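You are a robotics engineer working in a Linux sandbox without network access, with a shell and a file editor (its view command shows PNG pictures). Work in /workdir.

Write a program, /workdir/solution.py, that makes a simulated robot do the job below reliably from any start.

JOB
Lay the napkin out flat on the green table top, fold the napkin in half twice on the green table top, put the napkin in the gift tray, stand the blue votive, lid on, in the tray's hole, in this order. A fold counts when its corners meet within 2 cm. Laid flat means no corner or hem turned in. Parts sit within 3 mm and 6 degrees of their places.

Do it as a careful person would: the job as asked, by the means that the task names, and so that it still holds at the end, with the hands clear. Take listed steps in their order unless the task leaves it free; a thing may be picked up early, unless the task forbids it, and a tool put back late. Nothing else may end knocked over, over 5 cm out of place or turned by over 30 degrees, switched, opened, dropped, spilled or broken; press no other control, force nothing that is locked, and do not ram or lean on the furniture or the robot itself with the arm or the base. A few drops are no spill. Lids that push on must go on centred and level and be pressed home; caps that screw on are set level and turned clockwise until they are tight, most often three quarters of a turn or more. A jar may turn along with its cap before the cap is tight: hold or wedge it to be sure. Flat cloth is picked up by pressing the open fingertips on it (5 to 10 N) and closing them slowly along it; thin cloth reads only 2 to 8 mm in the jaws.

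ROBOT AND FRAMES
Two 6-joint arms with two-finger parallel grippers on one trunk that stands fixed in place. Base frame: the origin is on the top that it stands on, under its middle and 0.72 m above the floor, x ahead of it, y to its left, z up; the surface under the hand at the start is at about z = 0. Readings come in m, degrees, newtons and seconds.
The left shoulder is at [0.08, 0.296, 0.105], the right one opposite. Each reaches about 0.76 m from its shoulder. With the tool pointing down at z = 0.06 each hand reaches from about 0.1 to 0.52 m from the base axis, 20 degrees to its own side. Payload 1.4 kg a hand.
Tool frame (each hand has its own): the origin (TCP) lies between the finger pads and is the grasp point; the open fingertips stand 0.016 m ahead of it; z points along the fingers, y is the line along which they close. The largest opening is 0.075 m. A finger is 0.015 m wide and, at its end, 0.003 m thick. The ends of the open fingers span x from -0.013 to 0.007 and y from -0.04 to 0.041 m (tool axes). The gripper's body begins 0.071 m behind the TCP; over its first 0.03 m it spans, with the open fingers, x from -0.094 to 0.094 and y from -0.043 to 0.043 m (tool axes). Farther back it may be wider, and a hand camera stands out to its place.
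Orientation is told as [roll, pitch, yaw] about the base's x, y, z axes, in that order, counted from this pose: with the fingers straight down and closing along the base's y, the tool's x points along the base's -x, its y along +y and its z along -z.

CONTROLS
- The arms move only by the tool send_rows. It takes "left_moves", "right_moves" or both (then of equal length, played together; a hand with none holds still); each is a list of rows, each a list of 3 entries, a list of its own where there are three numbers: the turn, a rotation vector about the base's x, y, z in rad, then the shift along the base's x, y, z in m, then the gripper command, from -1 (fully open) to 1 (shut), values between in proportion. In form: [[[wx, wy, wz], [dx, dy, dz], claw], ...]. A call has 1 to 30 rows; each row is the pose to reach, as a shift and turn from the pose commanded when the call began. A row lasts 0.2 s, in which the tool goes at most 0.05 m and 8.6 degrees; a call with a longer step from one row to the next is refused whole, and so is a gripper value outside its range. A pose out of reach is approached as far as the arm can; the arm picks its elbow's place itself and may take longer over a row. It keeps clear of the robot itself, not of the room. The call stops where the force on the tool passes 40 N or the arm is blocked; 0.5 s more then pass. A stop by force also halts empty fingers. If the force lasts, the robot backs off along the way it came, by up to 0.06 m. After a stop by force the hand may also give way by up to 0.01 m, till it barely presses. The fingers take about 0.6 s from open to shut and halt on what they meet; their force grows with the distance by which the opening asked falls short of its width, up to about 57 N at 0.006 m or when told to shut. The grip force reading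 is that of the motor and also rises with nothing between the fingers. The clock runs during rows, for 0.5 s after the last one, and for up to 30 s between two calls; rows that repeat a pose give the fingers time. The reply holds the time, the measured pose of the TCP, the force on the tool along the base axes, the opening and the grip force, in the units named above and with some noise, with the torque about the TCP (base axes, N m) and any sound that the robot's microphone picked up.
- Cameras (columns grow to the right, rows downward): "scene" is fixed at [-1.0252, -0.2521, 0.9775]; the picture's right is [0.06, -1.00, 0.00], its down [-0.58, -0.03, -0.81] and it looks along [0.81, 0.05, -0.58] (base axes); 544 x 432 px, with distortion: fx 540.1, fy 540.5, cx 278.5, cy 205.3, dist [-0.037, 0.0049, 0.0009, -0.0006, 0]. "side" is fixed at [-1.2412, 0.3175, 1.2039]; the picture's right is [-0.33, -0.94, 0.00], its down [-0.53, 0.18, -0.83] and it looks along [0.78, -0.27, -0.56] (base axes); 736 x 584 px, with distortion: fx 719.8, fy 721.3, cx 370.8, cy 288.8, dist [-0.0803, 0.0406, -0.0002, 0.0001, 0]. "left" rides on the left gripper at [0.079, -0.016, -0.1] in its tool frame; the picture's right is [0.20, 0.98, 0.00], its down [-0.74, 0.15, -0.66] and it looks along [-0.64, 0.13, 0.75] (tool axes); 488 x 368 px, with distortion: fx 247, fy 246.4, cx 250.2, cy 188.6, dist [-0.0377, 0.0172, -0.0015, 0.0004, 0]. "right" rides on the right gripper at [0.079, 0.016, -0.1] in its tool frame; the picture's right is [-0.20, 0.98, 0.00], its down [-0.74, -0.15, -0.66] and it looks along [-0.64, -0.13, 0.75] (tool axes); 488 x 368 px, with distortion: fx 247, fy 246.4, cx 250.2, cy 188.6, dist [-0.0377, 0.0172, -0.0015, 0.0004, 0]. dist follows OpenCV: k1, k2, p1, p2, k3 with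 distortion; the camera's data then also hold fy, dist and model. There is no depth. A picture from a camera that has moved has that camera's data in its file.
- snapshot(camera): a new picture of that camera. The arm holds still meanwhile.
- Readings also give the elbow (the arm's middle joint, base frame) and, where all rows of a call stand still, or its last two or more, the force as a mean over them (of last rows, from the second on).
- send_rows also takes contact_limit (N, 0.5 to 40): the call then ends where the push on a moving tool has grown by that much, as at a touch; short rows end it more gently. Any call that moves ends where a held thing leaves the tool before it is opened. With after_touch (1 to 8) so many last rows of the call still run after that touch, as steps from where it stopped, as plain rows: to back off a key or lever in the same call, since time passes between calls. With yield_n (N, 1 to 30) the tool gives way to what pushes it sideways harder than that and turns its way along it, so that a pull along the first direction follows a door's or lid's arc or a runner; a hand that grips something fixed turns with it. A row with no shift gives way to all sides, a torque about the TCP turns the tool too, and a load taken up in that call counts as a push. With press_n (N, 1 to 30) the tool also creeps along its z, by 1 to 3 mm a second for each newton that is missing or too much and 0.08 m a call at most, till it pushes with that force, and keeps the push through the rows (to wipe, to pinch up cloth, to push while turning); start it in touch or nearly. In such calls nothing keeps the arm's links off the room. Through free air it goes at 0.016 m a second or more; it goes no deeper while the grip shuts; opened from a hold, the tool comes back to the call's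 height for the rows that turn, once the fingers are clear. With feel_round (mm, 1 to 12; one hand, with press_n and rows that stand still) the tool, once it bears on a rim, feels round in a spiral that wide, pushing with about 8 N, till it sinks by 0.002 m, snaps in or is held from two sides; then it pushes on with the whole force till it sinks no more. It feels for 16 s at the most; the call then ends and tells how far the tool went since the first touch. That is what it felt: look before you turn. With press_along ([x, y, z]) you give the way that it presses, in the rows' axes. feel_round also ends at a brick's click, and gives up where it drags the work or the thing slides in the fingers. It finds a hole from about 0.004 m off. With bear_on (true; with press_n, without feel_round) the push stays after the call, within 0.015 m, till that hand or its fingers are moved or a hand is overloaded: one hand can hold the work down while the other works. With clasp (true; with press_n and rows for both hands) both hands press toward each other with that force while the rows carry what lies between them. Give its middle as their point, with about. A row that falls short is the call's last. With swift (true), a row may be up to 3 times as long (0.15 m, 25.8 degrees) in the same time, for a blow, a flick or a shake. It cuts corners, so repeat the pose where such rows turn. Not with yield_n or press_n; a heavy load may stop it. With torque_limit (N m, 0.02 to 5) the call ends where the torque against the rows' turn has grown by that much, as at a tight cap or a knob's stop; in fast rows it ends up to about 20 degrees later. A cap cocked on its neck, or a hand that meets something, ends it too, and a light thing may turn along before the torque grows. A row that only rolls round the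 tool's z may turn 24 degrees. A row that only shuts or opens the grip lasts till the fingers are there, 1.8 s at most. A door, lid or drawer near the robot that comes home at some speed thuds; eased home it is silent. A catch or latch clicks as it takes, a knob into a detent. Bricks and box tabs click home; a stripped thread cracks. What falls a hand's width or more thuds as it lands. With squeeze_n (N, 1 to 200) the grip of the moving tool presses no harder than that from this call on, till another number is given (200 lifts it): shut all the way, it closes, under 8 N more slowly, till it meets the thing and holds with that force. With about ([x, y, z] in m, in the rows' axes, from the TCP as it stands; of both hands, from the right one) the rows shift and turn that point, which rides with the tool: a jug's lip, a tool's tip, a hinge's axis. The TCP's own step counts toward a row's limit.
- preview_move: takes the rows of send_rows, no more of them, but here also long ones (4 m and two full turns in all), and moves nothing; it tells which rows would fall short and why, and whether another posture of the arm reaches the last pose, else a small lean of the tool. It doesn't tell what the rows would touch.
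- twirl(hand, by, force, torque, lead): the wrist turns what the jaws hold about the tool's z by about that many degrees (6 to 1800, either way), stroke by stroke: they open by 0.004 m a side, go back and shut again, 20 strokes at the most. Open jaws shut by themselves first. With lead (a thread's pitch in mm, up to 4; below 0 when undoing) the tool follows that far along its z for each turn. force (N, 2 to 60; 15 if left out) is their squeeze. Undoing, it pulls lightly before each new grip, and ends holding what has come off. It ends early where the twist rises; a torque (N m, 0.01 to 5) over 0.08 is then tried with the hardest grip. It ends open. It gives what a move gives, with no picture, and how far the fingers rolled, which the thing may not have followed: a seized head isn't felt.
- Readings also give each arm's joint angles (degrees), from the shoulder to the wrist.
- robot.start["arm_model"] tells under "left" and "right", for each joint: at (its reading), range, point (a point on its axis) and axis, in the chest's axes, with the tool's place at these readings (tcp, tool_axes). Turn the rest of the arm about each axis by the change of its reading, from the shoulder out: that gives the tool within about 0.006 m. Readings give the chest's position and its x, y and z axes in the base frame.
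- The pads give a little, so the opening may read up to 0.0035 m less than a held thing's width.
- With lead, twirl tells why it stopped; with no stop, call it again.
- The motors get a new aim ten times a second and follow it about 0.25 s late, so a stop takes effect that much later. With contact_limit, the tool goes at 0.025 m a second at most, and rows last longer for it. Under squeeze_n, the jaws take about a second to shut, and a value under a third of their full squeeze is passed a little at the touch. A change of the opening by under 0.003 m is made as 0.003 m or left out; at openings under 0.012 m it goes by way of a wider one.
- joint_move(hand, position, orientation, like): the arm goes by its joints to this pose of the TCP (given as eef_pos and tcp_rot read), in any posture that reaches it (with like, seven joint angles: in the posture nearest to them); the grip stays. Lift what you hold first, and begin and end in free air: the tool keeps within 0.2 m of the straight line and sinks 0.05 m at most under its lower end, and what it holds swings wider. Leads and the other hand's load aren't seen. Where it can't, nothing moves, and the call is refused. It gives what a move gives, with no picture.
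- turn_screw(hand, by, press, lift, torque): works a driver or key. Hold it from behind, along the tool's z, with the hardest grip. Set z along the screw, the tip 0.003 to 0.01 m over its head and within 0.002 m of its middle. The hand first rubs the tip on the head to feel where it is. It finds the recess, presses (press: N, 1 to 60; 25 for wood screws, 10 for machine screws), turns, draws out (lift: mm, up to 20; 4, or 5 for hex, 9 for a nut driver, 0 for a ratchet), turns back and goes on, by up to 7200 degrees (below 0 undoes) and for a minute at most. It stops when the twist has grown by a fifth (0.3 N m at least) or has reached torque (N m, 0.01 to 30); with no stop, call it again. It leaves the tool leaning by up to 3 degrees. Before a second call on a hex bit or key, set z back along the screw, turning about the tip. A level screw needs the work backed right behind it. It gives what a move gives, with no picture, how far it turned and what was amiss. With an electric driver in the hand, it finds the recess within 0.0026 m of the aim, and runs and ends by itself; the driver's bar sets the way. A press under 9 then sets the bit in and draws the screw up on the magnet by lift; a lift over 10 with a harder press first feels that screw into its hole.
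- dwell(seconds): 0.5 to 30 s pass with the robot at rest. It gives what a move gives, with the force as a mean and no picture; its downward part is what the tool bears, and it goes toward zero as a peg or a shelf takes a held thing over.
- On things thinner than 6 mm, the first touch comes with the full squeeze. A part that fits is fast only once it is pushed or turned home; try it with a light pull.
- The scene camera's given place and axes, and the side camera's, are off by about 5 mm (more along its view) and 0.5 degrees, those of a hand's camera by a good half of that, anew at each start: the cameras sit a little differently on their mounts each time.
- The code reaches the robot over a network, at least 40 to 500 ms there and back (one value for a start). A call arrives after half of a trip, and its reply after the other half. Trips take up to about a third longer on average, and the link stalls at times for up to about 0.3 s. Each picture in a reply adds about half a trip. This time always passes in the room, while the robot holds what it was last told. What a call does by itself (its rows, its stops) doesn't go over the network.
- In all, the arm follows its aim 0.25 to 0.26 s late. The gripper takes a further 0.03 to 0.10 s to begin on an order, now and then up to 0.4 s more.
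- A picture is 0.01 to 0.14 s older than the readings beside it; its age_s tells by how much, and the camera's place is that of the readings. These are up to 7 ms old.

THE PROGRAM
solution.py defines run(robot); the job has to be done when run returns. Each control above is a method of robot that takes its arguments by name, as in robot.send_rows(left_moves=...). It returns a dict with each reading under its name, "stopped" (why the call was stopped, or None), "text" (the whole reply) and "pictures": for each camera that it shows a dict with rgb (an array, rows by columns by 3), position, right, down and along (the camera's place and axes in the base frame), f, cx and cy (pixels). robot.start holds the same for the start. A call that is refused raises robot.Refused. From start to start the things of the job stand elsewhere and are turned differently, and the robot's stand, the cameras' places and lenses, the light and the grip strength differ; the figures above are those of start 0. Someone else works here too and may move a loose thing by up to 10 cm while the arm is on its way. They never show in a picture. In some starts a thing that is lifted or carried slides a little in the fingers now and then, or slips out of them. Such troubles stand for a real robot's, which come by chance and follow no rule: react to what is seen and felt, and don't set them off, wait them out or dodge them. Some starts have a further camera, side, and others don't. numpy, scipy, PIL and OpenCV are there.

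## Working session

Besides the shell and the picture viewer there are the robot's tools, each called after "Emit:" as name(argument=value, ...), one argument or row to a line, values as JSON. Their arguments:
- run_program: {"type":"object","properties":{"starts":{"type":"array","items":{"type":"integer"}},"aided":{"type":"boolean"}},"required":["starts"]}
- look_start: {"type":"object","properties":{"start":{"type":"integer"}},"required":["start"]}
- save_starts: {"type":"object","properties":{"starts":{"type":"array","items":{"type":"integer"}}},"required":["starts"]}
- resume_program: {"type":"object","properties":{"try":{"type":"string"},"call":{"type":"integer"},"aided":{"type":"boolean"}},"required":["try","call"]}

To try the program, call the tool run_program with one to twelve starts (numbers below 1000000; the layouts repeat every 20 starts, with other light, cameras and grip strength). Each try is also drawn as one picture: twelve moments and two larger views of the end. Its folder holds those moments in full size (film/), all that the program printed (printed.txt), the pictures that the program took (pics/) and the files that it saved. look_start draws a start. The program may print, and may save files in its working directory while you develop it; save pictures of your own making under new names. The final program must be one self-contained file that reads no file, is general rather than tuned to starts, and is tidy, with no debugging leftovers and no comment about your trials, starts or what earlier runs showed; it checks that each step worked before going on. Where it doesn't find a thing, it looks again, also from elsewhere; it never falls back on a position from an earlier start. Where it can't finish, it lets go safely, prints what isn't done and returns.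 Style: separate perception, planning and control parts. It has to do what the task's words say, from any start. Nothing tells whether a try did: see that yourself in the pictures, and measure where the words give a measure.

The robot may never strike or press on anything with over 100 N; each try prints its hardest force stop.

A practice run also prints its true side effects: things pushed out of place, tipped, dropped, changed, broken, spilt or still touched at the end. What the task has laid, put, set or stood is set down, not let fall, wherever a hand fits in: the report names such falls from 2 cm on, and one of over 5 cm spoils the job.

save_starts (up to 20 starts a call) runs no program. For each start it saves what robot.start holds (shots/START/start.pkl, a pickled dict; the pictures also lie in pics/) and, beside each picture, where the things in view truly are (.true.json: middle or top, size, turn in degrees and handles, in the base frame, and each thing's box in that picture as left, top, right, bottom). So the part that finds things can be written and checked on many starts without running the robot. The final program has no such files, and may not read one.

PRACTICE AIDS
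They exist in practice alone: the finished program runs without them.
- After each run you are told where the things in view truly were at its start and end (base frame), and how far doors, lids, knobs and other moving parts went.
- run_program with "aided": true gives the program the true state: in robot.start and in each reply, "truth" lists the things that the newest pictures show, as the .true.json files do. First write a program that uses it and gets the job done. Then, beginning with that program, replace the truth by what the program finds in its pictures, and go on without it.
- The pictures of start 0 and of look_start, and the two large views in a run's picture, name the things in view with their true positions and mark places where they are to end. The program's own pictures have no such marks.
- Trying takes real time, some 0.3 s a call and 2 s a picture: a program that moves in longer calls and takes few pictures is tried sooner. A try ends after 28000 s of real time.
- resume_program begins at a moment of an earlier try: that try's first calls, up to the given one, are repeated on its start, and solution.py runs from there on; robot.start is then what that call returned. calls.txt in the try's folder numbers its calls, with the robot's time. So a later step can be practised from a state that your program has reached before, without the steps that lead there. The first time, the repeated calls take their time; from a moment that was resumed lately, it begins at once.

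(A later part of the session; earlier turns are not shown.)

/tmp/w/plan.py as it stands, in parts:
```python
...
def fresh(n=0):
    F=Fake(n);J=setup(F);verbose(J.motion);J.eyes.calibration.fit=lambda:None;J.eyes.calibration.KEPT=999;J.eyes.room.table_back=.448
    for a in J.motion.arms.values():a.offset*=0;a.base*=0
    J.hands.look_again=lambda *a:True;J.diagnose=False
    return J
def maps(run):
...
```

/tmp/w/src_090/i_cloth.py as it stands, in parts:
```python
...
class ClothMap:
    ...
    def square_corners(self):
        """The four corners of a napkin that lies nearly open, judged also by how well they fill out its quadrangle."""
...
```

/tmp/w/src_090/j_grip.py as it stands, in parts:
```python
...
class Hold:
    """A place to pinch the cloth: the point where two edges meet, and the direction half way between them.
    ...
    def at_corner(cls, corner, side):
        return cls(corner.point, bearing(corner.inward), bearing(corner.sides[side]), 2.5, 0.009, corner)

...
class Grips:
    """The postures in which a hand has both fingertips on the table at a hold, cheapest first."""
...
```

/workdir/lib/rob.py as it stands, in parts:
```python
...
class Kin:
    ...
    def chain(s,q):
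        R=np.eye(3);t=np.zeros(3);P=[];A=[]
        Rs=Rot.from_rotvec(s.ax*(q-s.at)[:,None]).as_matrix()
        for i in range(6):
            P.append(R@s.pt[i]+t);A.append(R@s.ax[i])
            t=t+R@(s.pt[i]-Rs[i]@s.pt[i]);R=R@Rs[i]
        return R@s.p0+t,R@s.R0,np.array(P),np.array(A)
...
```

```bash
cd /workdir && cat src/i_cloth.py
```

```text
SIDE, LAYER = 0.312, 0.0022              # the napkin, and how thick a layer of it lies
STRIPE_PERIOD, STRIPE_WIDTH = 0.039, 0.0097


@functools.lru_cache(maxsize=2)
def level_grid(x, y, reach_x, reach_y, z, cell):
    steps = [np.arange(middle - reach, middle + reach - cell / 2, cell) for middle, reach in ((x, reach_x), (y, reach_y))]
    return np.dstack(np.meshgrid(*steps, [z])).astype(np.float32)


class TopView:
    """A picture laid onto a level plane, one cell a millimetre; x runs along the columns."""

    CELL = 0.001

    def __init__(self, view, centre, reach, z=0.001):
        self.view, self.z = view, z
        self.origin = np.asarray(centre[:2], float) - reach
        self.points = level_grid(*centre[:2], *np.broadcast_to(reach, 2), z, self.CELL)
        bands = np.array_split(self.points, 8)        # to spare memory
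        self.pixels = np.concatenate([view.project(band).astype(np.float32) for band in bands])
        self.seen = view.shows(self.pixels)
        self.red = self.layer(view.colours.red)

    def layer(self, image):
        return cv2.remap(image, self.pixels, None, cv2.INTER_LINEAR)

    def at(self, layer, xy):
        return sample_at(layer.astype(np.float32, copy=False), (np.asarray(xy) - self.origin) / self.CELL)

    def outline(self, mask):
        """The mask's outer contours, anticlockwise, with points a millimetre apart."""
        loops = []
        for contour in cv2.findContours(mask.astype(np.uint8), cv2.RETR_EXTERNAL, cv2.CHAIN_APPROX_NONE)[0]:
            if len(contour) > 40:
                points = ndimage.gaussian_filter1d(contour[::-1, 0] * self.CELL + self.origin, 1.2, axis=0, mode="wrap")
                arc = np.r_[0, np.cumsum(np.linalg.norm(np.diff(points, axis=0), axis=1))]
                even = np.arange(0, arc[-1], self.CELL)
                loops.append(np.c_[np.interp(even, arc, points[:, 0]), np.interp(even, arc, points[:, 1])])
        return loops


class Corner:
    """A pointed place of the cloth's outline. `sides` are the directions of its two edges, the
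    cloth lying to the left of the first; `score` tells how much it looks like a corner of the napkin."""

    def __init__(self, point, sides, score, hem=None, hemmed_side=None, eye=None):
        self.point, self.sides, self.score = point, sides, score
        self.hem, self.hemmed_side = hem, hemmed_side     # white hem or not; the side that the stripes run along
        self.eye = eye

    @property
    def inward(self):
        return unit(self.sides.sum(0))


class Flaw:
    """A corner that should reach to `vertex`, while the cloth begins only `depth` from there."""

    def __init__(self, vertex, inward, depth):
        self.vertex, self.inward, self.depth = vertex, inward, depth


class ClothView(TopView):
    """The napkin in one picture."""

    def __init__(self, view, centre, reach, open_table, z=0.001):
        super().__init__(view, centre, reach, z)
        self.seen &= open_table(self.points, view.place)
        self._mend_clipping()
        orange = (self.layer(view.colours.orange.astype(np.float32)) > 0.5) & self.seen
        orange = cv2.morphologyEx(orange.astype(np.uint8), cv2.MORPH_OPEN, np.ones((3, 3), np.uint8))
        near = cv2.distanceTransform(1 - orange, cv2.DIST_L2, 3) < 0.016 / self.CELL
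        self.cloth = ndimage.binary_opening((self.red > 0.135) & near & self.seen, iterations=2)
        self.table = self.seen & (self.red < 0.135)
        self.area = self.cloth.sum() * self.CELL ** 2

    def _mend_clipping(self):
        """Where the picture clips, white stripes lose their hue, and glare on the table looks like them."""
        level = self.layer(self.view.colours.brightest)
        disc = cv2.getStructuringElement(cv2.MORPH_ELLIPSE, (17, 17))
        glare = cv2.morphologyEx(((level > 226) & (self.red < 0.3)).astype(np.uint8), cv2.MORPH_OPEN, disc)
        glare = ndimage.binary_dilation(glare, iterations=6) & (self.red < 0.3)
        self.red = np.where(glare, 0.0, np.maximum(self.red, 0.25 * np.clip((level - 226) / 20, 0, 1))).astype(np.float32)

    def grain(self):
        """The stripes' direction, as complex numbers with four times its angle, so that along and across are alike."""
        slope = sum(ndimage.gaussian_filter(self.red, 1.5, order) * part for order, part in (((0, 1), 1), ((1, 0), 1j)))
        return slope ** 4 / (np.abs(slope) ** 2 + 1e-12) * ndimage.binary_erosion(self.cloth, iterations=6)

    def stripe_start(self, point, way):
        """Where a white stripe begins, going that way, if one does so close to the point; else the point."""
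        steps = np.arange(-0.02, 0.03, 0.0005)
        band = point + steps[:, None, None] * way + np.linspace(-0.008, 0.008, 5)[:, None] * left_of(way)
        shown = self.at(self.cloth, band) + 1e-6
        red = np.average(self.at(self.red, band), axis=1, weights=shown)
        stripe, offsets = np.convolve(red, np.full(20, 0.05), "valid"), steps[:-19]
        start = int(np.argmin(np.where(np.abs(offsets) < 0.012, stripe, np.inf)))
        plain = shown.max(1)[start - 6:start + 26].min() > 0.5 and stripe[start] < min(stripe[start - 1], stripe[start + 1], np.median(red) - 0.2)
        return point + offsets[start] * way if plain else point

    def edge_line(self, points):
        """A point and the direction of the line through a piece of outline, and how far the piece strays from it."""
        along = unit(points[-1] - points[0])
        outward, steps = np.array([along[1], -along[0]]), np.arange(-0.005, 0.0041, 0.0005)
        points = points + half_way(self.at(self.red, points[:, None] + steps[:, None] * outward), steps)[:, None] * outward
        middle = points.mean(0)
        direction = np.linalg.svd(points - middle, full_matrices=False)[2][0]
        direction *= np.sign(direction @ along)
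        return middle, direction, float(np.std((points - middle) @ left_of(direction)))

    def corners(self):
        found = []
        for loop in self.outline(self.cloth):
            ahead, behind = np.roll(loop, -11, 0) - loop, np.roll(loop, 11, 0) - loop
            angle = (np.arctan2(behind[:, 1], behind[:, 0]) - np.arctan2(ahead[:, 1], ahead[:, 0])) % (2 * np.pi)
            for i in np.nonzero((angle == ndimage.minimum_filter1d(angle, 21, mode="wrap")) & (angle < np.radians(135)))[0]:
                around = np.roll(loop, 30 - i, 0)[:61]
                outside = loop[i] + 0.006 * np.array([heading(a) for a in np.linspace(0, 6.28, 12)])
                if len(around) == 61 and self.at(self.seen, outside).min() > 0.5:
                    found.append(self._judge(around))
        return sorted(found, key=lambda c: -c.score)

    def _judge(self, around):
        """The corner at the middle of 61 points of outline."""
        (a, first, stray_a), (b, second, stray_b) = self.edge_line(around[35:50]), self.edge_line(around[11:26])
        sides, apex = np.array([first, -second]), around[30]
        angle = (bearing(sides[1]) - bearing(sides[0])) % (2 * np.pi)
        point = apex
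        if np.radians(50) < angle < np.radians(140):
            point = crossing(a, first, b, second)
        blunt = max((apex - point) @ unit(sides.sum(0)) - 0.003, 0.0)
        if blunt > 0.003:
            point = apex
        steps = np.arange(0.003, 0.046, 0.0015)
        u, v = np.meshgrid(steps, steps, indexing="ij")
        patch = point + u[..., None] * sides[0] + v[..., None] * sides[1]
        red = self.at(self.red, patch)
        whiteness = np.clip((np.percentile(red, 75) * 0.93 - red) / 0.36, 0, 1)
        weight = np.exp(-(u * u + v * v) / (2 * 0.02 ** 2)) * self.at(self.seen, patch)
        missing = np.average(red < 0.135, weights=weight + 1e-9)
        fits = []
        for hemmed_side, depth in enumerate((v, u)):
            for hem in (True, False):
                phase = wrap((depth if hem else -depth) - STRIPE_WIDTH / 2, STRIPE_PERIOD)
                phase = np.where(hem | (depth > STRIPE_WIDTH), phase, 1.0)
                white = np.clip((STRIPE_WIDTH / 2 - np.abs(phase)) / 0.004 + 0.5, 0, 1)
                fits.append((np.average(np.abs(white - whiteness), weights=weight + 1e-9), hem, hemmed_side))
        misfit, hem, hemmed_side = min(fits)
        faults = np.array([(angle - np.pi / 2) / np.radians(14), blunt / 0.002, max(stray_a, stray_b) / 0.0009,
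                           misfit / 0.2, missing / 0.2])
        corner = Corner(point, sides, float(1 / (1 + 0.25 * faults @ faults) ** 2), hem, hemmed_side, self.view.place)
        corner.faults = faults
        return corner


class ClothMap:
    """The napkin as several pictures show it together."""

    def __init__(self, centre, reach, open_table):
        self.centre, self.reach, self.open_table = centre, reach, open_table
        self.views = []

    def add(self, view):
        latest = ClothView(view, self.centre, self.reach, self.open_table)
        self.views.append(latest)
        self.table = np.any([v.table for v in self.views], axis=0)
        self.cloth = np.any([v.cloth for v in self.views], axis=0) & ~self.table
        if self.cloth.any():
            self.cloth &= largest_part(ndimage.binary_dilation(self.cloth, iterations=25))
        self.points = latest.points[self.cloth].astype(float)
        self.area = self.cloth.sum() * latest.CELL ** 2

    def unseen_rim(self):
        """Points next to the cloth that no picture has shown yet."""
        grid = self.views[0]
        rim = ndimage.binary_dilation(self.cloth, iterations=10) & ~np.any([v.seen for v in self.views], axis=0)
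        points = grid.points[rim]
        return points[self.open_table(points, np.array([0.2, 0.0, 1.0]))]

    def corners(self):
        """All pictures' corners, best first, each only once."""
        kept = []
        for corner in sorted((c for v in self.views for c in v.corners()), key=lambda c: -c.score):
            if all(np.linalg.norm(corner.point - k.point) > 0.014 for k in kept):
                kept.append(corner)
        return kept

    @property
    def squarish(self):
        return self.area > 0.68 * SIDE ** 2 and self.rectangle()[1] > 0.78

    def square_corners(self):
        """The four corners of a napkin that lies nearly open, judged also by how well they fill out its quadrangle."""
        box, points, seen, found = self.quadrangle(), self.points[:, :2], self.corners(), []
        for i, vertex in enumerate(box):
            sides = np.array([unit(box[(i + 1) % 4] - vertex), unit(box[i - 1] - vertex)])
            depth = (points - vertex) @ unit(sides.sum(0))
            tip = points[depth < depth.min() + 0.002].mean(0)
            fill = 1 / (1 + (max(depth.min(), 0.0) / 0.012) ** 2)
            near = [c for c in seen if np.linalg.norm(c.point - tip) < 0.014 or c.score > 0.5 and np.linalg.norm(c.point - vertex) < 0.07]
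            if near and near[0].score > 0.5:
                found.append(near[0])
            else:
                found.append(Corner(tip, sides, fill * (0.5 + 0.6 * (near[0].score if near else 0.0))))
        return found

    def edge_likeness(self, start, end):
        """From 0 to 1: whether the cloth lies to the left of that line, with its stripes along or across it."""
        along = unit(end - start)
        share, depth = ((self.views[0].points[..., :2] - start) @ direction for direction in (along, left_of(along)))
        band = self.cloth & (depth > 0.0) & (depth < 0.05) & (share > 0.0) & (share < np.linalg.norm(end - start))
        grain = np.concatenate([view.grain()[band] for view in self.views])
        square = np.real(grain.sum() * np.exp(-4j * bearing(along))) / (np.abs(grain).sum() + 1e-9)
        return np.interp(square, [-0.5, 0.3], [0.4, 1.0]) * np.mean(depth[self.cloth] > -0.02) ** 1.5

    def edge_from(self, corner, side):
        """The outline from a corner on, along one of its sides, for as long as it leads away from it."""
        loops = self.views[0].outline(self.cloth)
        if not loops:
            return np.zeros((0, 2))
        loop = min(loops, key=lambda points: np.linalg.norm(points - corner.point, axis=1).min())[::1 - 2 * side]
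        points = np.roll(loop, -np.argmin(np.linalg.norm(loop - corner.point, axis=1)), 0)[:340]
        distance = np.linalg.norm(points - corner.point, axis=1)
        astray = np.nonzero((np.maximum.accumulate(distance) > distance + 0.006)
                            | (distance < 0.8 * np.arange(len(points)) * TopView.CELL - 0.012))[0]
        return points[:astray[0]] if len(astray) else points

    def has_moved(self, view):
        """Whether a new picture shows bare table well inside the cloth's outline, which is vague for a heap."""
        tolerance = 0.008 if self.rectangle()[1] > 0.88 else 0.024
        inside = cv2.distanceTransform(self.cloth.astype(np.uint8), cv2.DIST_L2, 3) > tolerance / TopView.CELL
        seen = ClothView(view, self.centre, self.reach, self.open_table)
        steep = np.linalg.norm(seen.points - view.place, axis=-1) < 1.7 * view.place[2]
        return np.sum(inside & steep & seen.table) > 300

    def rectangle(self):
        """The smallest rectangle round the cloth: its corners, anticlockwise, and the share that the cloth fills."""
        box = cv2.boxPoints(cv2.minAreaRect(self.points[:, :2].astype(np.float32) * 1000)).astype(float) / 1000
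        box = box[np.argsort([bearing(p - box.mean(0)) for p in box])]
        return box, self.area / np.prod(np.linalg.norm(box[1:3] - box[:2], axis=1) + TopView.CELL)

    def side_points(self, start, end):
        """Points of the outline near that side of the rectangle as the pictures show them, and how much each is to be trusted."""
        outward, depths = -left_of(unit(end - start)), np.arange(-0.004, 0.04, 0.001)
        thickness, steps = LAYER * min(SIDE ** 2 / self.area, 4), np.arange(-0.005, 0.0041, 0.0005)
        points, weights = [], []
        for station, view in itertools.product(np.linspace(start, end, 36)[3:-3], self.views):
            inside = view.at(self.cloth, station - depths[:, None] * outward) > 0.5
            line = station + (np.arange(0.012, -0.008, -0.001) - depths[np.argmax(inside)])[:, None] * outward
            cloth = view.at(view.cloth, line) > 0.5
            if inside.any() and cloth.any() and not cloth[0] and view.at(view.seen, line[3:]).min() > 0.5:
                edge = line[np.argmax(cloth)]
                slant = (edge - view.view.place[:2]) @ outward / view.view.place[2]
                shift = half_way(view.at(view.red, edge + steps[:, None] * outward)[None], steps)[0]
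                points.append(edge + (shift - thickness * max(slant, 0.0)) * outward)
                weights.append(1 / (1 + (slant / 0.25) ** 2) ** 2)
        return np.array(points), np.array(weights)

    def side_line(self, start, end):
        """A point and the direction of the line along the outline near that side of the rectangle."""
        along, (points, weights) = unit(end - start), self.side_points(start, end)
        if len(points) < 8:
            return start, along
        run, depth, misses = (points - start) @ along, (points - start) @ left_of(along), 0.0
        for _ in range(6):
            slope, offset = np.polyfit(run, depth, 1, w=np.sqrt(weights / np.hypot(misses, 0.001)))
            misses = depth - slope * run - offset
        return start + offset * left_of(along), unit(along + slope * left_of(along))

    def quadrangle(self):
        """Where the lines along the cloth's four sides meet: near right, far right, far left, near left."""
        box = self.rectangle()[0]
        lines = [self.side_line(start, end) for start, end in zip(box, np.roll(box, -1, 0))]
        return np.array([crossing(*lines[i - 1], *lines[i]) for i in range(4)])

    def flaws(self):
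        """For a napkin that lies nearly open: the corners that are not out and flat, the worst first."""
        box, corners, found = self.quadrangle(), self.corners(), []
        for i, vertex in enumerate(box):
            inward = unit(unit(box[(i + 1) % 4] - vertex) + unit(box[i - 1] - vertex))
            depths = np.arange(-0.02, 0.08, 0.001)
            lines = vertex + depths[:, None, None] * inward + np.linspace(-0.004, 0.004, 3)[:, None] * left_of(inward)
            depth = depths[np.argmax(self.views[0].at(self.cloth, lines).max(1) > 0.5)]
            score = max((c.score for c in corners if np.linalg.norm(c.point - vertex) < 0.02), default=0.0)
            if score < 0.3:
                found.append(Flaw(vertex, inward, depth))
        return sorted(found, key=lambda flaw: -flaw.depth)

    def stripe_way(self):
        """The direction from the whitest hem into the cloth. Going that way, a white stripe starts at the napkin's middle."""
        box, hems = self.quadrangle(), []
        for start, end in zip(box, np.roll(box, -1, 0)):
            inward = left_of(unit(end - start))
            band = np.linspace(start, end, 60)[6:-6, None] + np.arange(0.002, 0.009, 0.001)[:, None] * inward
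            reds = np.concatenate([view.at(view.red, band)[view.at(view.cloth, band) > 0.5] for view in self.views])
            hems.append((reds.mean() if len(reds) else np.inf, inward))
        return min(hems, key=lambda hem: hem[0])[1]

    def lies_neat(self, folds):
        """Whether the outline is that of the napkin lying flat with all its corners out, or with so many true folds."""
        size = SIDE * np.array([(1, 1), (0.5, 1), (0.5, 0.5)][folds])
        if not 0.953 < self.area / size.prod() < 1.25:
            return False
        box = self.quadrangle()
        sides = np.linalg.norm(box - np.roll(box, -1, 0), axis=1).reshape(2, 2)
        if np.abs(sides - size).max() > (0.021, 0.018, 0.02)[folds]:
            return False
        corners = [c.point for c in self.corners() if c.score > 0.15]
        return folds > 0 or len(corners) >= 4 and cdist(box, corners).min(1).max() < 0.016
```

```bash
cd /workdir && cat /tmp/w/plan.py; cat > /tmp/w/plan5.py <<'E'
import sys;sys.path.insert(0,'/tmp/w')
from plan import *
open('log.txt','w')
for t,M in maps('088_start130'):
    J=fresh();cs=M.square_corners();print(t,[ (mm(c.point),round(c.score,2)) for c in cs]);A=J.motion.arms
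    holds=(Hold.at_corner(cs[3],0),Hold.at_corner(cs[0],1))
    for h,hold in zip(HANDS,holds):
        g=Grips(A[h],hold);print(h,len(g.q),g.costs[:3],np.linalg.norm(hold.point-A[h].chain.foot),A[h].chain.foot,A[h].OFF_FOOT)
    break
E
cd /workdir && python3 /tmp/w/plan5.py; cat src/b_kin.py | sed -n 60,253p
```

```text
"""plans on saved surveys, played on the kinematic fake"""
import sys;sys.path.insert(0,'/workdir/lib')
import os;os.chdir('/tmp/w')
from x import *
from fake import *
from cview import FE
def fresh(n=0):
    F=Fake(n);J=setup(F);verbose(J.motion);J.eyes.calibration.fit=lambda:None;J.eyes.calibration.KEPT=999;J.eyes.room.table_back=.448
    for a in J.motion.arms.values():a.offset*=0;a.base*=0
    J.hands.look_again=lambda *a:True;J.diagnose=False
    return J
def maps(run):
    S=load_shots(run);tags=[]
    for s in S:
        if s['tag'] not in tags and s['tag'][:1]=='s' and s['tag'][1:].isdigit():tags.append(s['tag'])
    for t in tags:
        M=ClothMap([.2,0],.4,FE.open_table)
        for s in S:
            if s['tag']==t and s['cam']!='scene':M.add(view_of(s))
        yield t,M
if __name__=='__main__':
    open('log.txt','w')
    for run in sys.argv[1:]:
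        for t,M in maps(run):
            J=fresh();t0=time.time();sp=best_spread(M,J.motion.arms,[]);log('==',run,t,'area %.2f'%(M.area/SIDE**2),'plan %.1fs'%(time.time()-t0))
            if sp:J.hands.spread(sp,M)
            else:log('none')
    print(''.join(l for l in open('log.txt') if 'OK' not in l))
s0 [([50, -113], np.float64(0.29)), ([329, -173], 0.95), ([369, 132], 0.59), ([66, 191], np.float64(0.5))]
left 0 [] 0.10958657404399372 [0.06 0.3 ] 0.158
right 78 [0.181 0.288 0.291] 0.18735647833455701 [ 0.06 -0.3 ] 0.158
class Room:
    """What the links must keep off: the table, the wall with its sill, the mast and the arms' feet."""

    SILL_DEPTH, WALL_GAP = 0.058, 0.012
    MAST_FOOT_RADIUS = 0.05

    def __init__(self, table_back, feet):
        self.table_back = table_back
        posts = [([0.014, 0.0, 0.03], [-0.19, 0.0, 0.56], 0.03), (np.zeros(3), UP * 0.008, self.MAST_FOOT_RADIUS)]
        posts += [(at_height(f, 0.0), at_height(f, 0.1), 0.06) for f in feet]
        self.roots, self.tops, self.radii = (np.array(column, float) for column in zip(*posts))
        self.margins = np.r_[0.003, 0.008, [0.016] * len(posts)]

    def gaps(self, centres, read_centres):
        """Room left between each centre and each obstacle, and the direction that leads away from it.
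        The robot keeps off its own parts by where its motors read the centres to be."""
        span, offset = self.tops - self.roots, read_centres[..., None, :] - self.roots
        offset = offset - span * np.clip(np.sum(offset * span, -1) / np.sum(span * span, -1), 0, 1)[..., None]
        length = np.linalg.norm(offset, axis=-1)
        rise = np.clip((centres[..., 2] - 0.075) / 0.07, 0, 1)        # under the sill there is room up to the wall
        depth = self.WALL_GAP + (self.SILL_DEPTH - self.WALL_GAP) * rise * rise * (3 - 2 * rise)
        slope = (self.SILL_DEPTH - self.WALL_GAP) * 6 * rise * (1 - rise) / 0.07
        planes = np.stack([centres[..., 2], self.table_back - depth - centres[..., 0]], -1)
        normals = np.stack([np.broadcast_to(UP, centres.shape), [-1.0, 0.0, 0.0] - slope[..., None] * UP], -2)
        return (np.concatenate([planes, length - self.radii], -1) - self.margins,
                np.concatenate([normals, offset / length[..., None]], -2))


class Arm:
    """One arm in true joint angles: the motors' readings plus the calibrated offsets."""

    LIMIT_MARGIN = np.radians([2.0, 2.0, 2.0, 4.5, 2.0, 2.0])
    OWN_MARGIN, NEIGHBOUR_MARGIN, OFF_FOOT = 0.016, 0.012, 0.158

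    def __init__(self, model, chest):
        self.chain = Chain(model, chest)
        self.offset, self.base = np.zeros(6), np.zeros(3)
        self.room = None

    def limits(self):
        """The joints' ranges, less the postures that are stretched out or folded back."""
        low = np.maximum(self.chain.low + self.LIMIT_MARGIN, np.radians([-180, -42, 32, -180, 15, -180]))
        high = np.minimum(self.chain.high - self.LIMIT_MARGIN, np.radians([180, 180, 165, 180, 165, 180]))
        return low + self.offset, high + self.offset

    def read_pose(self, q):
        return self.chain.pose(q - self.offset)

    def tip(self, q):
        position, axes = self.chain.pose(q)
        return position + self.base + axes @ TIP, axes

    def balls(self, q):
        """The balls' centres as the motors read them."""
        return self.chain.state(q - self.offset)[4]

    def facing(self, xy):
        """The yaw at which the hand faces away from its own foot."""
        return bearing(np.asarray(xy[:2]) - self.chain.foot)

    def off_foot(self, point):
        """The nearest point at that height that is not too close to the arm's own foot."""
        outreach = max(np.linalg.norm(point[:2] - self.chain.foot), self.OFF_FOOT)
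        return at_height(self.chain.foot + outreach * heading(self.facing(point)), point[2])

    def easy_axes(self, point, yaw):
        """Tool axes at that yaw, leant away from the foot as far as the wrist needs at that place."""
        outward, outreach = heading(self.facing(point)), np.linalg.norm(point[:2] - self.chain.foot)
        lean = outward * np.clip(2.6 * (point[2] - 0.14) + 2.4 * max(outreach - 0.36, 0.0), 0.0, 1.3)
        lean[0] = max(lean[0], min(5.0 * (point[0] - self.room.table_back + 0.21), 1.0))
        return tool_axes(yaw, lean)

    def guess(self, point):
        return np.r_[self.chain.sense * self.facing(point), np.radians([15.0, 95.0, 70.0, 90.0, 0.0])]

    def _gaps(self, q, true_balls, neighbour):
        """For the balls from the forearm on: room left to each obstacle, and the way out."""
        chain, balls = self.chain, self.balls(q)
        moving, upper = chain.ball_link >= 2, chain.ball_link == 1
        centres, radii = balls[..., moving, :], chain.ball_radius[moving, None]
        gaps, away = self.room.gaps(true_balls[..., moving, :], centres)
        gaps[..., chain.ball_finger[moving], 0] = 1.0        # the fingers may touch the table
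        own_reach = np.where(chain.ball_link[moving, None] == 5, chain.ball_radius[upper] + self.OWN_MARGIN, -1.0)
        obstacles = [(balls[..., None, upper, :], own_reach)]
        if neighbour is not None:
            obstacles.append((neighbour[..., None, :, :], chain.ball_radius + self.NEIGHBOUR_MARGIN))
        for others, reach in obstacles:
            apart = centres[..., None, :] - others
            length = np.linalg.norm(apart, axis=-1)
            gaps = np.concatenate([gaps, length - reach], -1)
            away = np.concatenate([away, apart / length[..., None]], -2)
        return gaps - radii, away

    def clearance(self, q, neighbour):
        """The least room that each posture leaves; `neighbour` holds the other arm's balls."""
        _, _, points, _, balls = self.chain.state(q, self.base)
        facing = self.chain.sense * q[..., 0]
        outreach = (points[..., 5, :2] - self.chain.foot) * np.stack([np.cos(facing), np.sin(facing)], -1)
        return np.minimum(self._gaps(q, balls, neighbour)[0].min((-1, -2)), outreach.sum(-1) - 0.06)

    def room_beside(self, q, neighbour):
        """The room between this arm's links and the other arm's balls."""
        apart = np.linalg.norm(self.balls(q)[..., None, :] - neighbour[..., None, :, :], axis=-1)
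        return (apart - self.chain.ball_radius[:, None] - self.chain.ball_radius).min((-1, -2))

    def reach(self, point, axes):
        """Joint angles for a stack of tool axes with the fingertips at `point` (one, or a stack), and which of them do it."""
        low, high = self.limits()
        q = np.tile(self.guess(np.reshape(point, (-1, 3)).mean(0)), (len(axes), 1))
        q[:, 5] = wrap(q[0, 0] - self.chain.sense * np.arctan2(-axes[:, 0, 1], axes[:, 1, 1]))
        for _ in range(14):
            q = np.clip(q, low, high)
            position, tool, points, spins, _ = self.chain.state(q, self.base)
            tip = position + tool @ TIP
            error = np.c_[point - tip, 0.2 * turn_vector(axes @ np.swapaxes(tool, 1, 2))]
            slopes = np.concatenate([np.cross(spins, tip[:, None] - points), 0.2 * spins], -1)
            step = np.linalg.solve(slopes @ np.swapaxes(slopes, 1, 2) + 1e-5 * np.eye(6), slopes @ error[..., None])[..., 0]
            q = q + step * np.minimum(1.0, 0.5 / (np.abs(step).max(1, keepdims=True) + 1e-12))
        return np.clip(q, low, high), np.linalg.norm(error, axis=1) < 0.001

    def follow(self, point, wanted, q, neighbour, stiff=1.0):
        """Joint angles near q that put the fingertips at `point`, with the tool as near to `wanted` as
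        limits and obstacles allow. Returns them with the miss in metres."""
        chain, (low, high) = self.chain, self.limits()
        moving, weight = np.nonzero(chain.ball_link >= 2)[0], 0.006 * stiff

        def linearise(q):
            position, axes, points, spins, balls = chain.state(q, self.base)
            tip = position + axes @ TIP
            gaps, away = self._gaps(q, balls, neighbour)
            near = np.nonzero(gaps < 0.03)
            ball = moving[near[0]]
            pushes = np.sum(np.cross(spins, balls[ball, None] - points) * away[near][:, None], -1)
            pushes *= np.arange(6) <= chain.ball_link[ball, None]
            error = np.r_[point - tip, weight * turn_vector(wanted @ axes.T)]
            slopes = np.vstack([np.cross(spins, tip - points).T, weight * spins.T])
            gaps = np.r_[0.5 * gaps[near], 3 * (q - low), 3 * (high - q)]
            pushes = np.vstack([0.5 * pushes, 3 * np.eye(6), -3 * np.eye(6)])
            return error @ error + np.sum(np.minimum(gaps, 0) ** 2), error, slopes, gaps, pushes

        damping, state = 2e-6, linearise(q)
        for _ in range(40):
            cost, error, slopes, gaps, pushes = state
            active = gaps < 0
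            for _ in range(6):
                J = np.vstack([slopes, pushes[active]])
                step = np.linalg.solve(J.T @ J + damping * np.eye(6), J.T @ np.r_[error, -gaps[active]])
                before, active = active, gaps + pushes @ step < 0
                if np.array_equal(before, active):
                    break
            size = np.abs(step).max()
            step *= min(1.0, 0.15 / (size + 1e-12))
            trial = linearise(q + step)
            if trial[0] < cost:
                q, state, damping = q + step, trial, max(damping / 3, 2e-6)
            else:
                damping *= 8
            if size < 5e-4:
                break
        return q, float(np.linalg.norm(state[1][:3]) - 2 * min(state[3].min(), 0.0))

    def route(self, start, goal, neighbour, floor, berth):
        """Postures through which straight moves of the joints lead to `goal`, clear of everything, with the
        fingers above `floor` and the other arm `berth` away; None if none are found."""
        def room(q):
            tip, axes = self.tip(q)
            return np.stack([self.clearance(q, None), self.room_beside(q, neighbour) - berth,
                             tip[..., 2] - 0.04 * np.abs(axes[..., 2, 1]) - floor], -1)

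        def clear(a, b, samples):
            share = np.linspace(0, 1, samples + 2)[1:-1, None, None]
            allowed = np.minimum(room(a), 0) * (1 - share) + np.minimum(room(b), 0) * share - 0.003
            return np.all(room(a + (b - a) * share) > allowed, axis=(0, 2))

        def length(a, b):
            return np.linalg.norm((b - a) * [1.3, 1.0, 1.0, 0.8, 0.8, 0.6], axis=-1)

        if clear(start[None], goal[None], 30)[0]:
            return [goal]
        random = np.random.default_rng(0)
        for spread in (0.25, 0.45, 0.8):
            vias = start + (goal - start) * random.uniform(0, 1, (400, 1)) + random.normal(0, spread, (400, 6))
            vias = np.clip(vias, *self.limits())
            vias = vias[room(vias).min(1) > 0.005]
            vias = vias[np.argsort(length(start, vias) + length(vias, goal))][:150]
            if not len(vias):
                continue
            first, last = vias[clear(start[None], vias, 12)], vias[clear(vias, goal[None], 12)]
            pairs = sorted(((a, b) for a in first[:15] for b in last[:15]),
                           key=lambda p: length(start, p[0]) + length(*p) + length(p[1], goal))
            for a, b in pairs[:60]:
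                if clear(np.array([start, a, b]), np.array([a, b, goal]), 30).all():
                    return [a, b, goal]
        return None
```

```bash
cd /workdir && cat src/c_motion.py
```

```text
class Move:
    """A goal for one hand: fingertip place, tool axes and opening; what is left out stays."""

    def __init__(self, point=None, axes=None, opening=None):
        self.point = None if point is None else np.asarray(point, float)
        self.axes, self.opening = axes, opening

    @classmethod
    def easy(cls, arm, point, yaw):
        """A move to the point with a yaw as near to that one as the wrist allows."""
        point = np.array(point, float)
        facing = arm.facing(point)
        return cls(point, arm.easy_axes(point, facing + np.clip(wrap(yaw - facing), -1.9, 1.9)))


class Motion:
    """Turns goals into rows, sends them and keeps track of what is commanded."""

    ROW_SHIFT, ROW_TURN, CALL_ROWS = 0.046, np.radians(8.2), 30
    SWIFT = 0.25        # above this speed, rows are three times as long

    def __init__(self, robot, model):
        self.robot = robot
        self.reply = robot.start
        chest = np.array(robot.start["chest position"])
        self.arms = {h: Arm(model[h], chest) for h in HANDS}
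        self.commanded = {h: self.read_joints(h) for h in HANDS}
        self.opening = {h: FULL_OPENING for h in HANDS}

    def reading(self, hand, name):
        return np.array(self.reply[f"{hand}_{name}"], float)

    def read_joints(self, hand):
        """The joint readings, refined by the TCP's reading, which has the finer steps."""
        chain = self.arms[hand].chain
        q = np.radians(self.reading(hand, "joint angles")[JOINTS])
        position, _, points, spins, _ = chain.state(q)
        J = np.cross(spins, position - points).T
        return q + J.T @ np.linalg.solve(J @ J.T + 0.005 * np.eye(3), self.reading(hand, "eef_pos") - position)

    def joints(self, hand):
        return self.read_joints(hand) + self.arms[hand].offset

    def aimed_joints(self, hand):
        return self.commanded[hand] + self.arms[hand].offset

    def tip(self, hand):
        return self.arms[hand].tip(self.joints(hand))

    def aim(self, hand):
        return self.arms[hand].tip(self.aimed_joints(hand))

    def balls(self, hand):
        return self.arms[hand].balls(self.aimed_joints(hand))

    def plan(self, goals, speed=0.18, least_rows=1, start=None):
        """Rows (true joint angles, opening) for each hand along straight legs through its goals,
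        and the worst miss on the way. The speed may be given for each leg."""
        goals = {h: g if isinstance(g, list) else [g] for h, g in goals.items()}
        latest = {h: self.aimed_joints(h) for h in HANDS} | (start or {})
        paths = {h: [(latest[h], self.opening[h])] for h in goals}
        wanted = {h: self.arms[h].tip(latest[h]) for h in goals}
        worst = 0.0
        for leg, pace in enumerate(np.broadcast_to(speed, max(len(g) for g in goals.values()))):
            legs, count, stride = {}, least_rows, 3 if pace > self.SWIFT else 1
            for hand, moves in goals.items():
                move = moves[leg] if leg < len(moves) else Move()
                point, axes = wanted[hand]
                end = (point if move.point is None else move.point, axes if move.axes is None else move.axes)
                axes_at, angle = self._swing(self.arms[hand], point, axes, *end)
                opening = paths[hand][-1][1]
                legs[hand] = (point, end[0], axes_at, opening, opening if move.opening is None else move.opening)
                count = max(count, np.linalg.norm(end[0] - point) / (0.2 * pace), 1.05 * angle / (stride * self.ROW_TURN))
                wanted[hand] = end
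            count, steps = int(np.ceil(count - 1e-6)), 2 * stride - 1       # long rows are solved in several steps
            for step in range(1, count * steps + 1):
                row, share = {}, step / (count * steps)
                for hand, (a, b, axes_at, open_a, open_b) in legs.items():
                    neighbour = self.arms[OTHER[hand]].balls(latest[OTHER[hand]])
                    latest[hand], miss = self.arms[hand].follow(a + (b - a) * share, axes_at(share), latest[hand], neighbour)
                    row[hand] = (latest[hand], open_a + (open_b - open_a) * share)
                    worst = max(worst, miss)
                if step % steps == 0:
                    self._append(paths, row, stride)
        return {h: p[1:] for h, p in paths.items()}, worst

    @staticmethod
    def _swing(arm, start, start_axes, end, end_axes):
        """The tool's axes along a leg, turning the way that the wrist's roll allows, and the angle."""
        def split(point, axes):
            tilt = unit(np.cross(-UP, axes[:, 2])) * np.arccos(np.clip(-axes[2, 2], -1, 1))
            facing = arm.facing(point)
            return tilt, facing + wrap(yaw_of(axes) - facing)
        (tilt_a, yaw_a), (tilt_b, yaw_b) = split(start, start_axes), split(end, end_axes)

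        def axes_at(share):
            return turn(tilt_a + (tilt_b - tilt_a) * share) @ tool_axes(yaw_a + (yaw_b - yaw_a) * share)
        return axes_at, float(np.hypot(np.linalg.norm(tilt_b - tilt_a), yaw_b - yaw_a))

    def _append(self, paths, row, stride=1):
        """Adds a row, in as many parts as the limits on one step ask for."""
        for parts in range(1, 200):
            shares = np.linspace(0, 1, parts + 1)
            steps = {h: np.array([paths[h][-1][0] + (q - paths[h][-1][0]) * s for s in shares]) for h, (q, _) in row.items()}
            poses = [self.arms[h].read_pose(steps[h]) for h in row]
            if all(np.linalg.norm(np.diff(p, axis=0), axis=1).max() <= stride * self.ROW_SHIFT
                   and np.linalg.norm(turn_vector(r[1:] @ np.swapaxes(r[:-1], 1, 2)), axis=1).max() <= stride * self.ROW_TURN
                   for p, r in poses):
                break
        for hand, (_, opening) in row.items():
            before = paths[hand][-1][1]
            paths[hand] += list(zip(steps[hand][1:], before + (opening - before) * shares[1:]))

    def play(self, paths, rest=0, slack=0.018, **options):
        """Sends the rows; returns why they were stopped, or None. The tools may end `slack` off their aims."""
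        paths = {h: p + [p[-1]] * rest for h, p in paths.items()}
        for first in range(0, len(next(iter(paths.values()))), self.CALL_ROWS):
            rows, part = {}, {h: p[first:first + self.CALL_ROWS] for h, p in paths.items()}
            for hand, path in part.items():
                arm = self.arms[hand]
                p0, r0 = arm.chain.pose(self.commanded[hand])
                poses = [(*arm.read_pose(q), opening) for q, opening in path]
                rows[f"{hand}_moves"] = [[turn_vector(r @ r0.T).tolist(), (p - p0).tolist(), claw_for(opening)]
                                         for p, r, opening in poses]
            self.reply = self.robot.send_rows(**rows, **options)
            stopped = self.reply["stopped"]
            for hand, path in part.items():
                self.commanded[hand] = path[-1][0] - self.arms[hand].offset
                self.opening[hand] = path[-1][1]
                if "press_n" not in options and not stopped and self._astray(hand) > slack:
                    stopped = "fell short"
                if self.reply["stopped"] or "out of reach" in self.reply["text"]:
                    self.commanded[hand] = self.read_joints(hand)
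                elif "press_n" in options:
                    self._keep_height(hand)
            if stopped:
                return stopped
        return None

    def _keep_height(self, hand):
        """A press leaves the command at the height where the tool has come to bear."""
        arm, (point, axes) = self.arms[hand], self.aim(hand)
        q = arm.follow(at_height(point, self.tip(hand)[0][2]), axes, self.aimed_joints(hand), None)[0]
        self.commanded[hand] = q - arm.offset

    def _astray(self, hand):
        (point, axes), (aim, aim_axes) = self.tip(hand), self.aim(hand)
        return max(np.linalg.norm(point - aim), 0.18 * np.linalg.norm(turn_vector(axes @ aim_axes.T)))

    def leading(self, hand, point, axes):
        """A move that brings the hand there although its soft joints lag as they do now."""
        (tip, tip_axes), (aim, aim_axes) = self.tip(hand), self.aim(hand)
        return Move(point + at_height(aim - tip, 0.0), aim_axes @ tip_axes.T @ axes)

    def go(self, goals, speed=0.18, least_rows=1, **options):
        """Moves the fingertips along straight legs."""
        paths, miss = self.plan(goals, speed, least_rows)
        if np.max(speed) > self.SWIFT:
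            options["swift"] = True
        return "out of reach" if miss > options.get("slack", 0.015) else self.play(paths, **options)

    def travel(self, postures, opening=None, floor=0.085):
        """Moves hands through free air to postures, by a new way if they are held up. Returns why they did not get there."""
        for berths in ((0.035, 0.012), (0.05, 0.035, 0.012)):
            stopped = self._travel(postures, opening, floor, berths)
            self.commanded.update({h: self.read_joints(h) for h in postures if self._astray(h) > 0.006})
            if stopped != "fell short":
                break
        return stopped

    def _travel(self, postures, opening, floor, berths):
        """The hands rise first if they are low, and move at the same time where that is safe."""
        low = {h: self.arms[h].off_foot(self.aim(h)[0]) for h in postures if self.aim(h)[0][2] < floor}
        rises = {h: [Move(point + UP * 0.008), Move(at_height(point, floor + 0.01))] for h, point in low.items()}
        rises = rises and self.plan(rises, speed=0.22)[0]
        latest = {h: rises[h][-1][0] if h in rises else self.aimed_joints(h) for h in HANDS}
        for berth, order in itertools.product(berths, itertools.permutations(postures)):
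            paths = self._in_turn(order, dict(latest), postures, opening, floor, berth)
            if paths:
                break
        else:
            return "no way"
        if len(paths) == 2:
            (first, lead), (second, follow) = paths.items()
            for delay in range(0, len(lead) + 2, 2):
                paths = self._padded({first: lead, second: follow[:1] * delay + follow})
                q, others = (np.array([row[0] for row in paths[h]]) for h in (first, second))
                room = self.arms[first].room_beside(q, self.arms[second].balls(others))
                if room.min() > min(room[0], room[-1], berth) - 0.003:
                    break
        count = len(next(iter(rises.values()), []))
        return self.play({h: rises.get(h, path[:1] * count) + path[1:] for h, path in paths.items()}, rest=1)

    def _in_turn(self, order, latest, postures, opening, floor, berth):
        """The rows by which the hands reach their postures one after the other; None if there is no way."""
        paths = {h: [(latest[h], self.opening[h])] for h in order}
        for hand in order:
            neighbour = self.arms[OTHER[hand]].balls(latest[OTHER[hand]])
            route = self.arms[hand].route(latest[hand], postures[hand], neighbour, floor, berth)
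            if route is None:
                return None
            for via in route:
                self._append(paths, {hand: (via, self.opening[hand] if opening is None else opening)})
            latest[hand] = postures[hand]
        return paths

    @staticmethod
    def _padded(paths):
        count = max(len(path) for path in paths.values())
        return {h: path + path[-1:] * (count - len(path)) for h, path in paths.items()}
```

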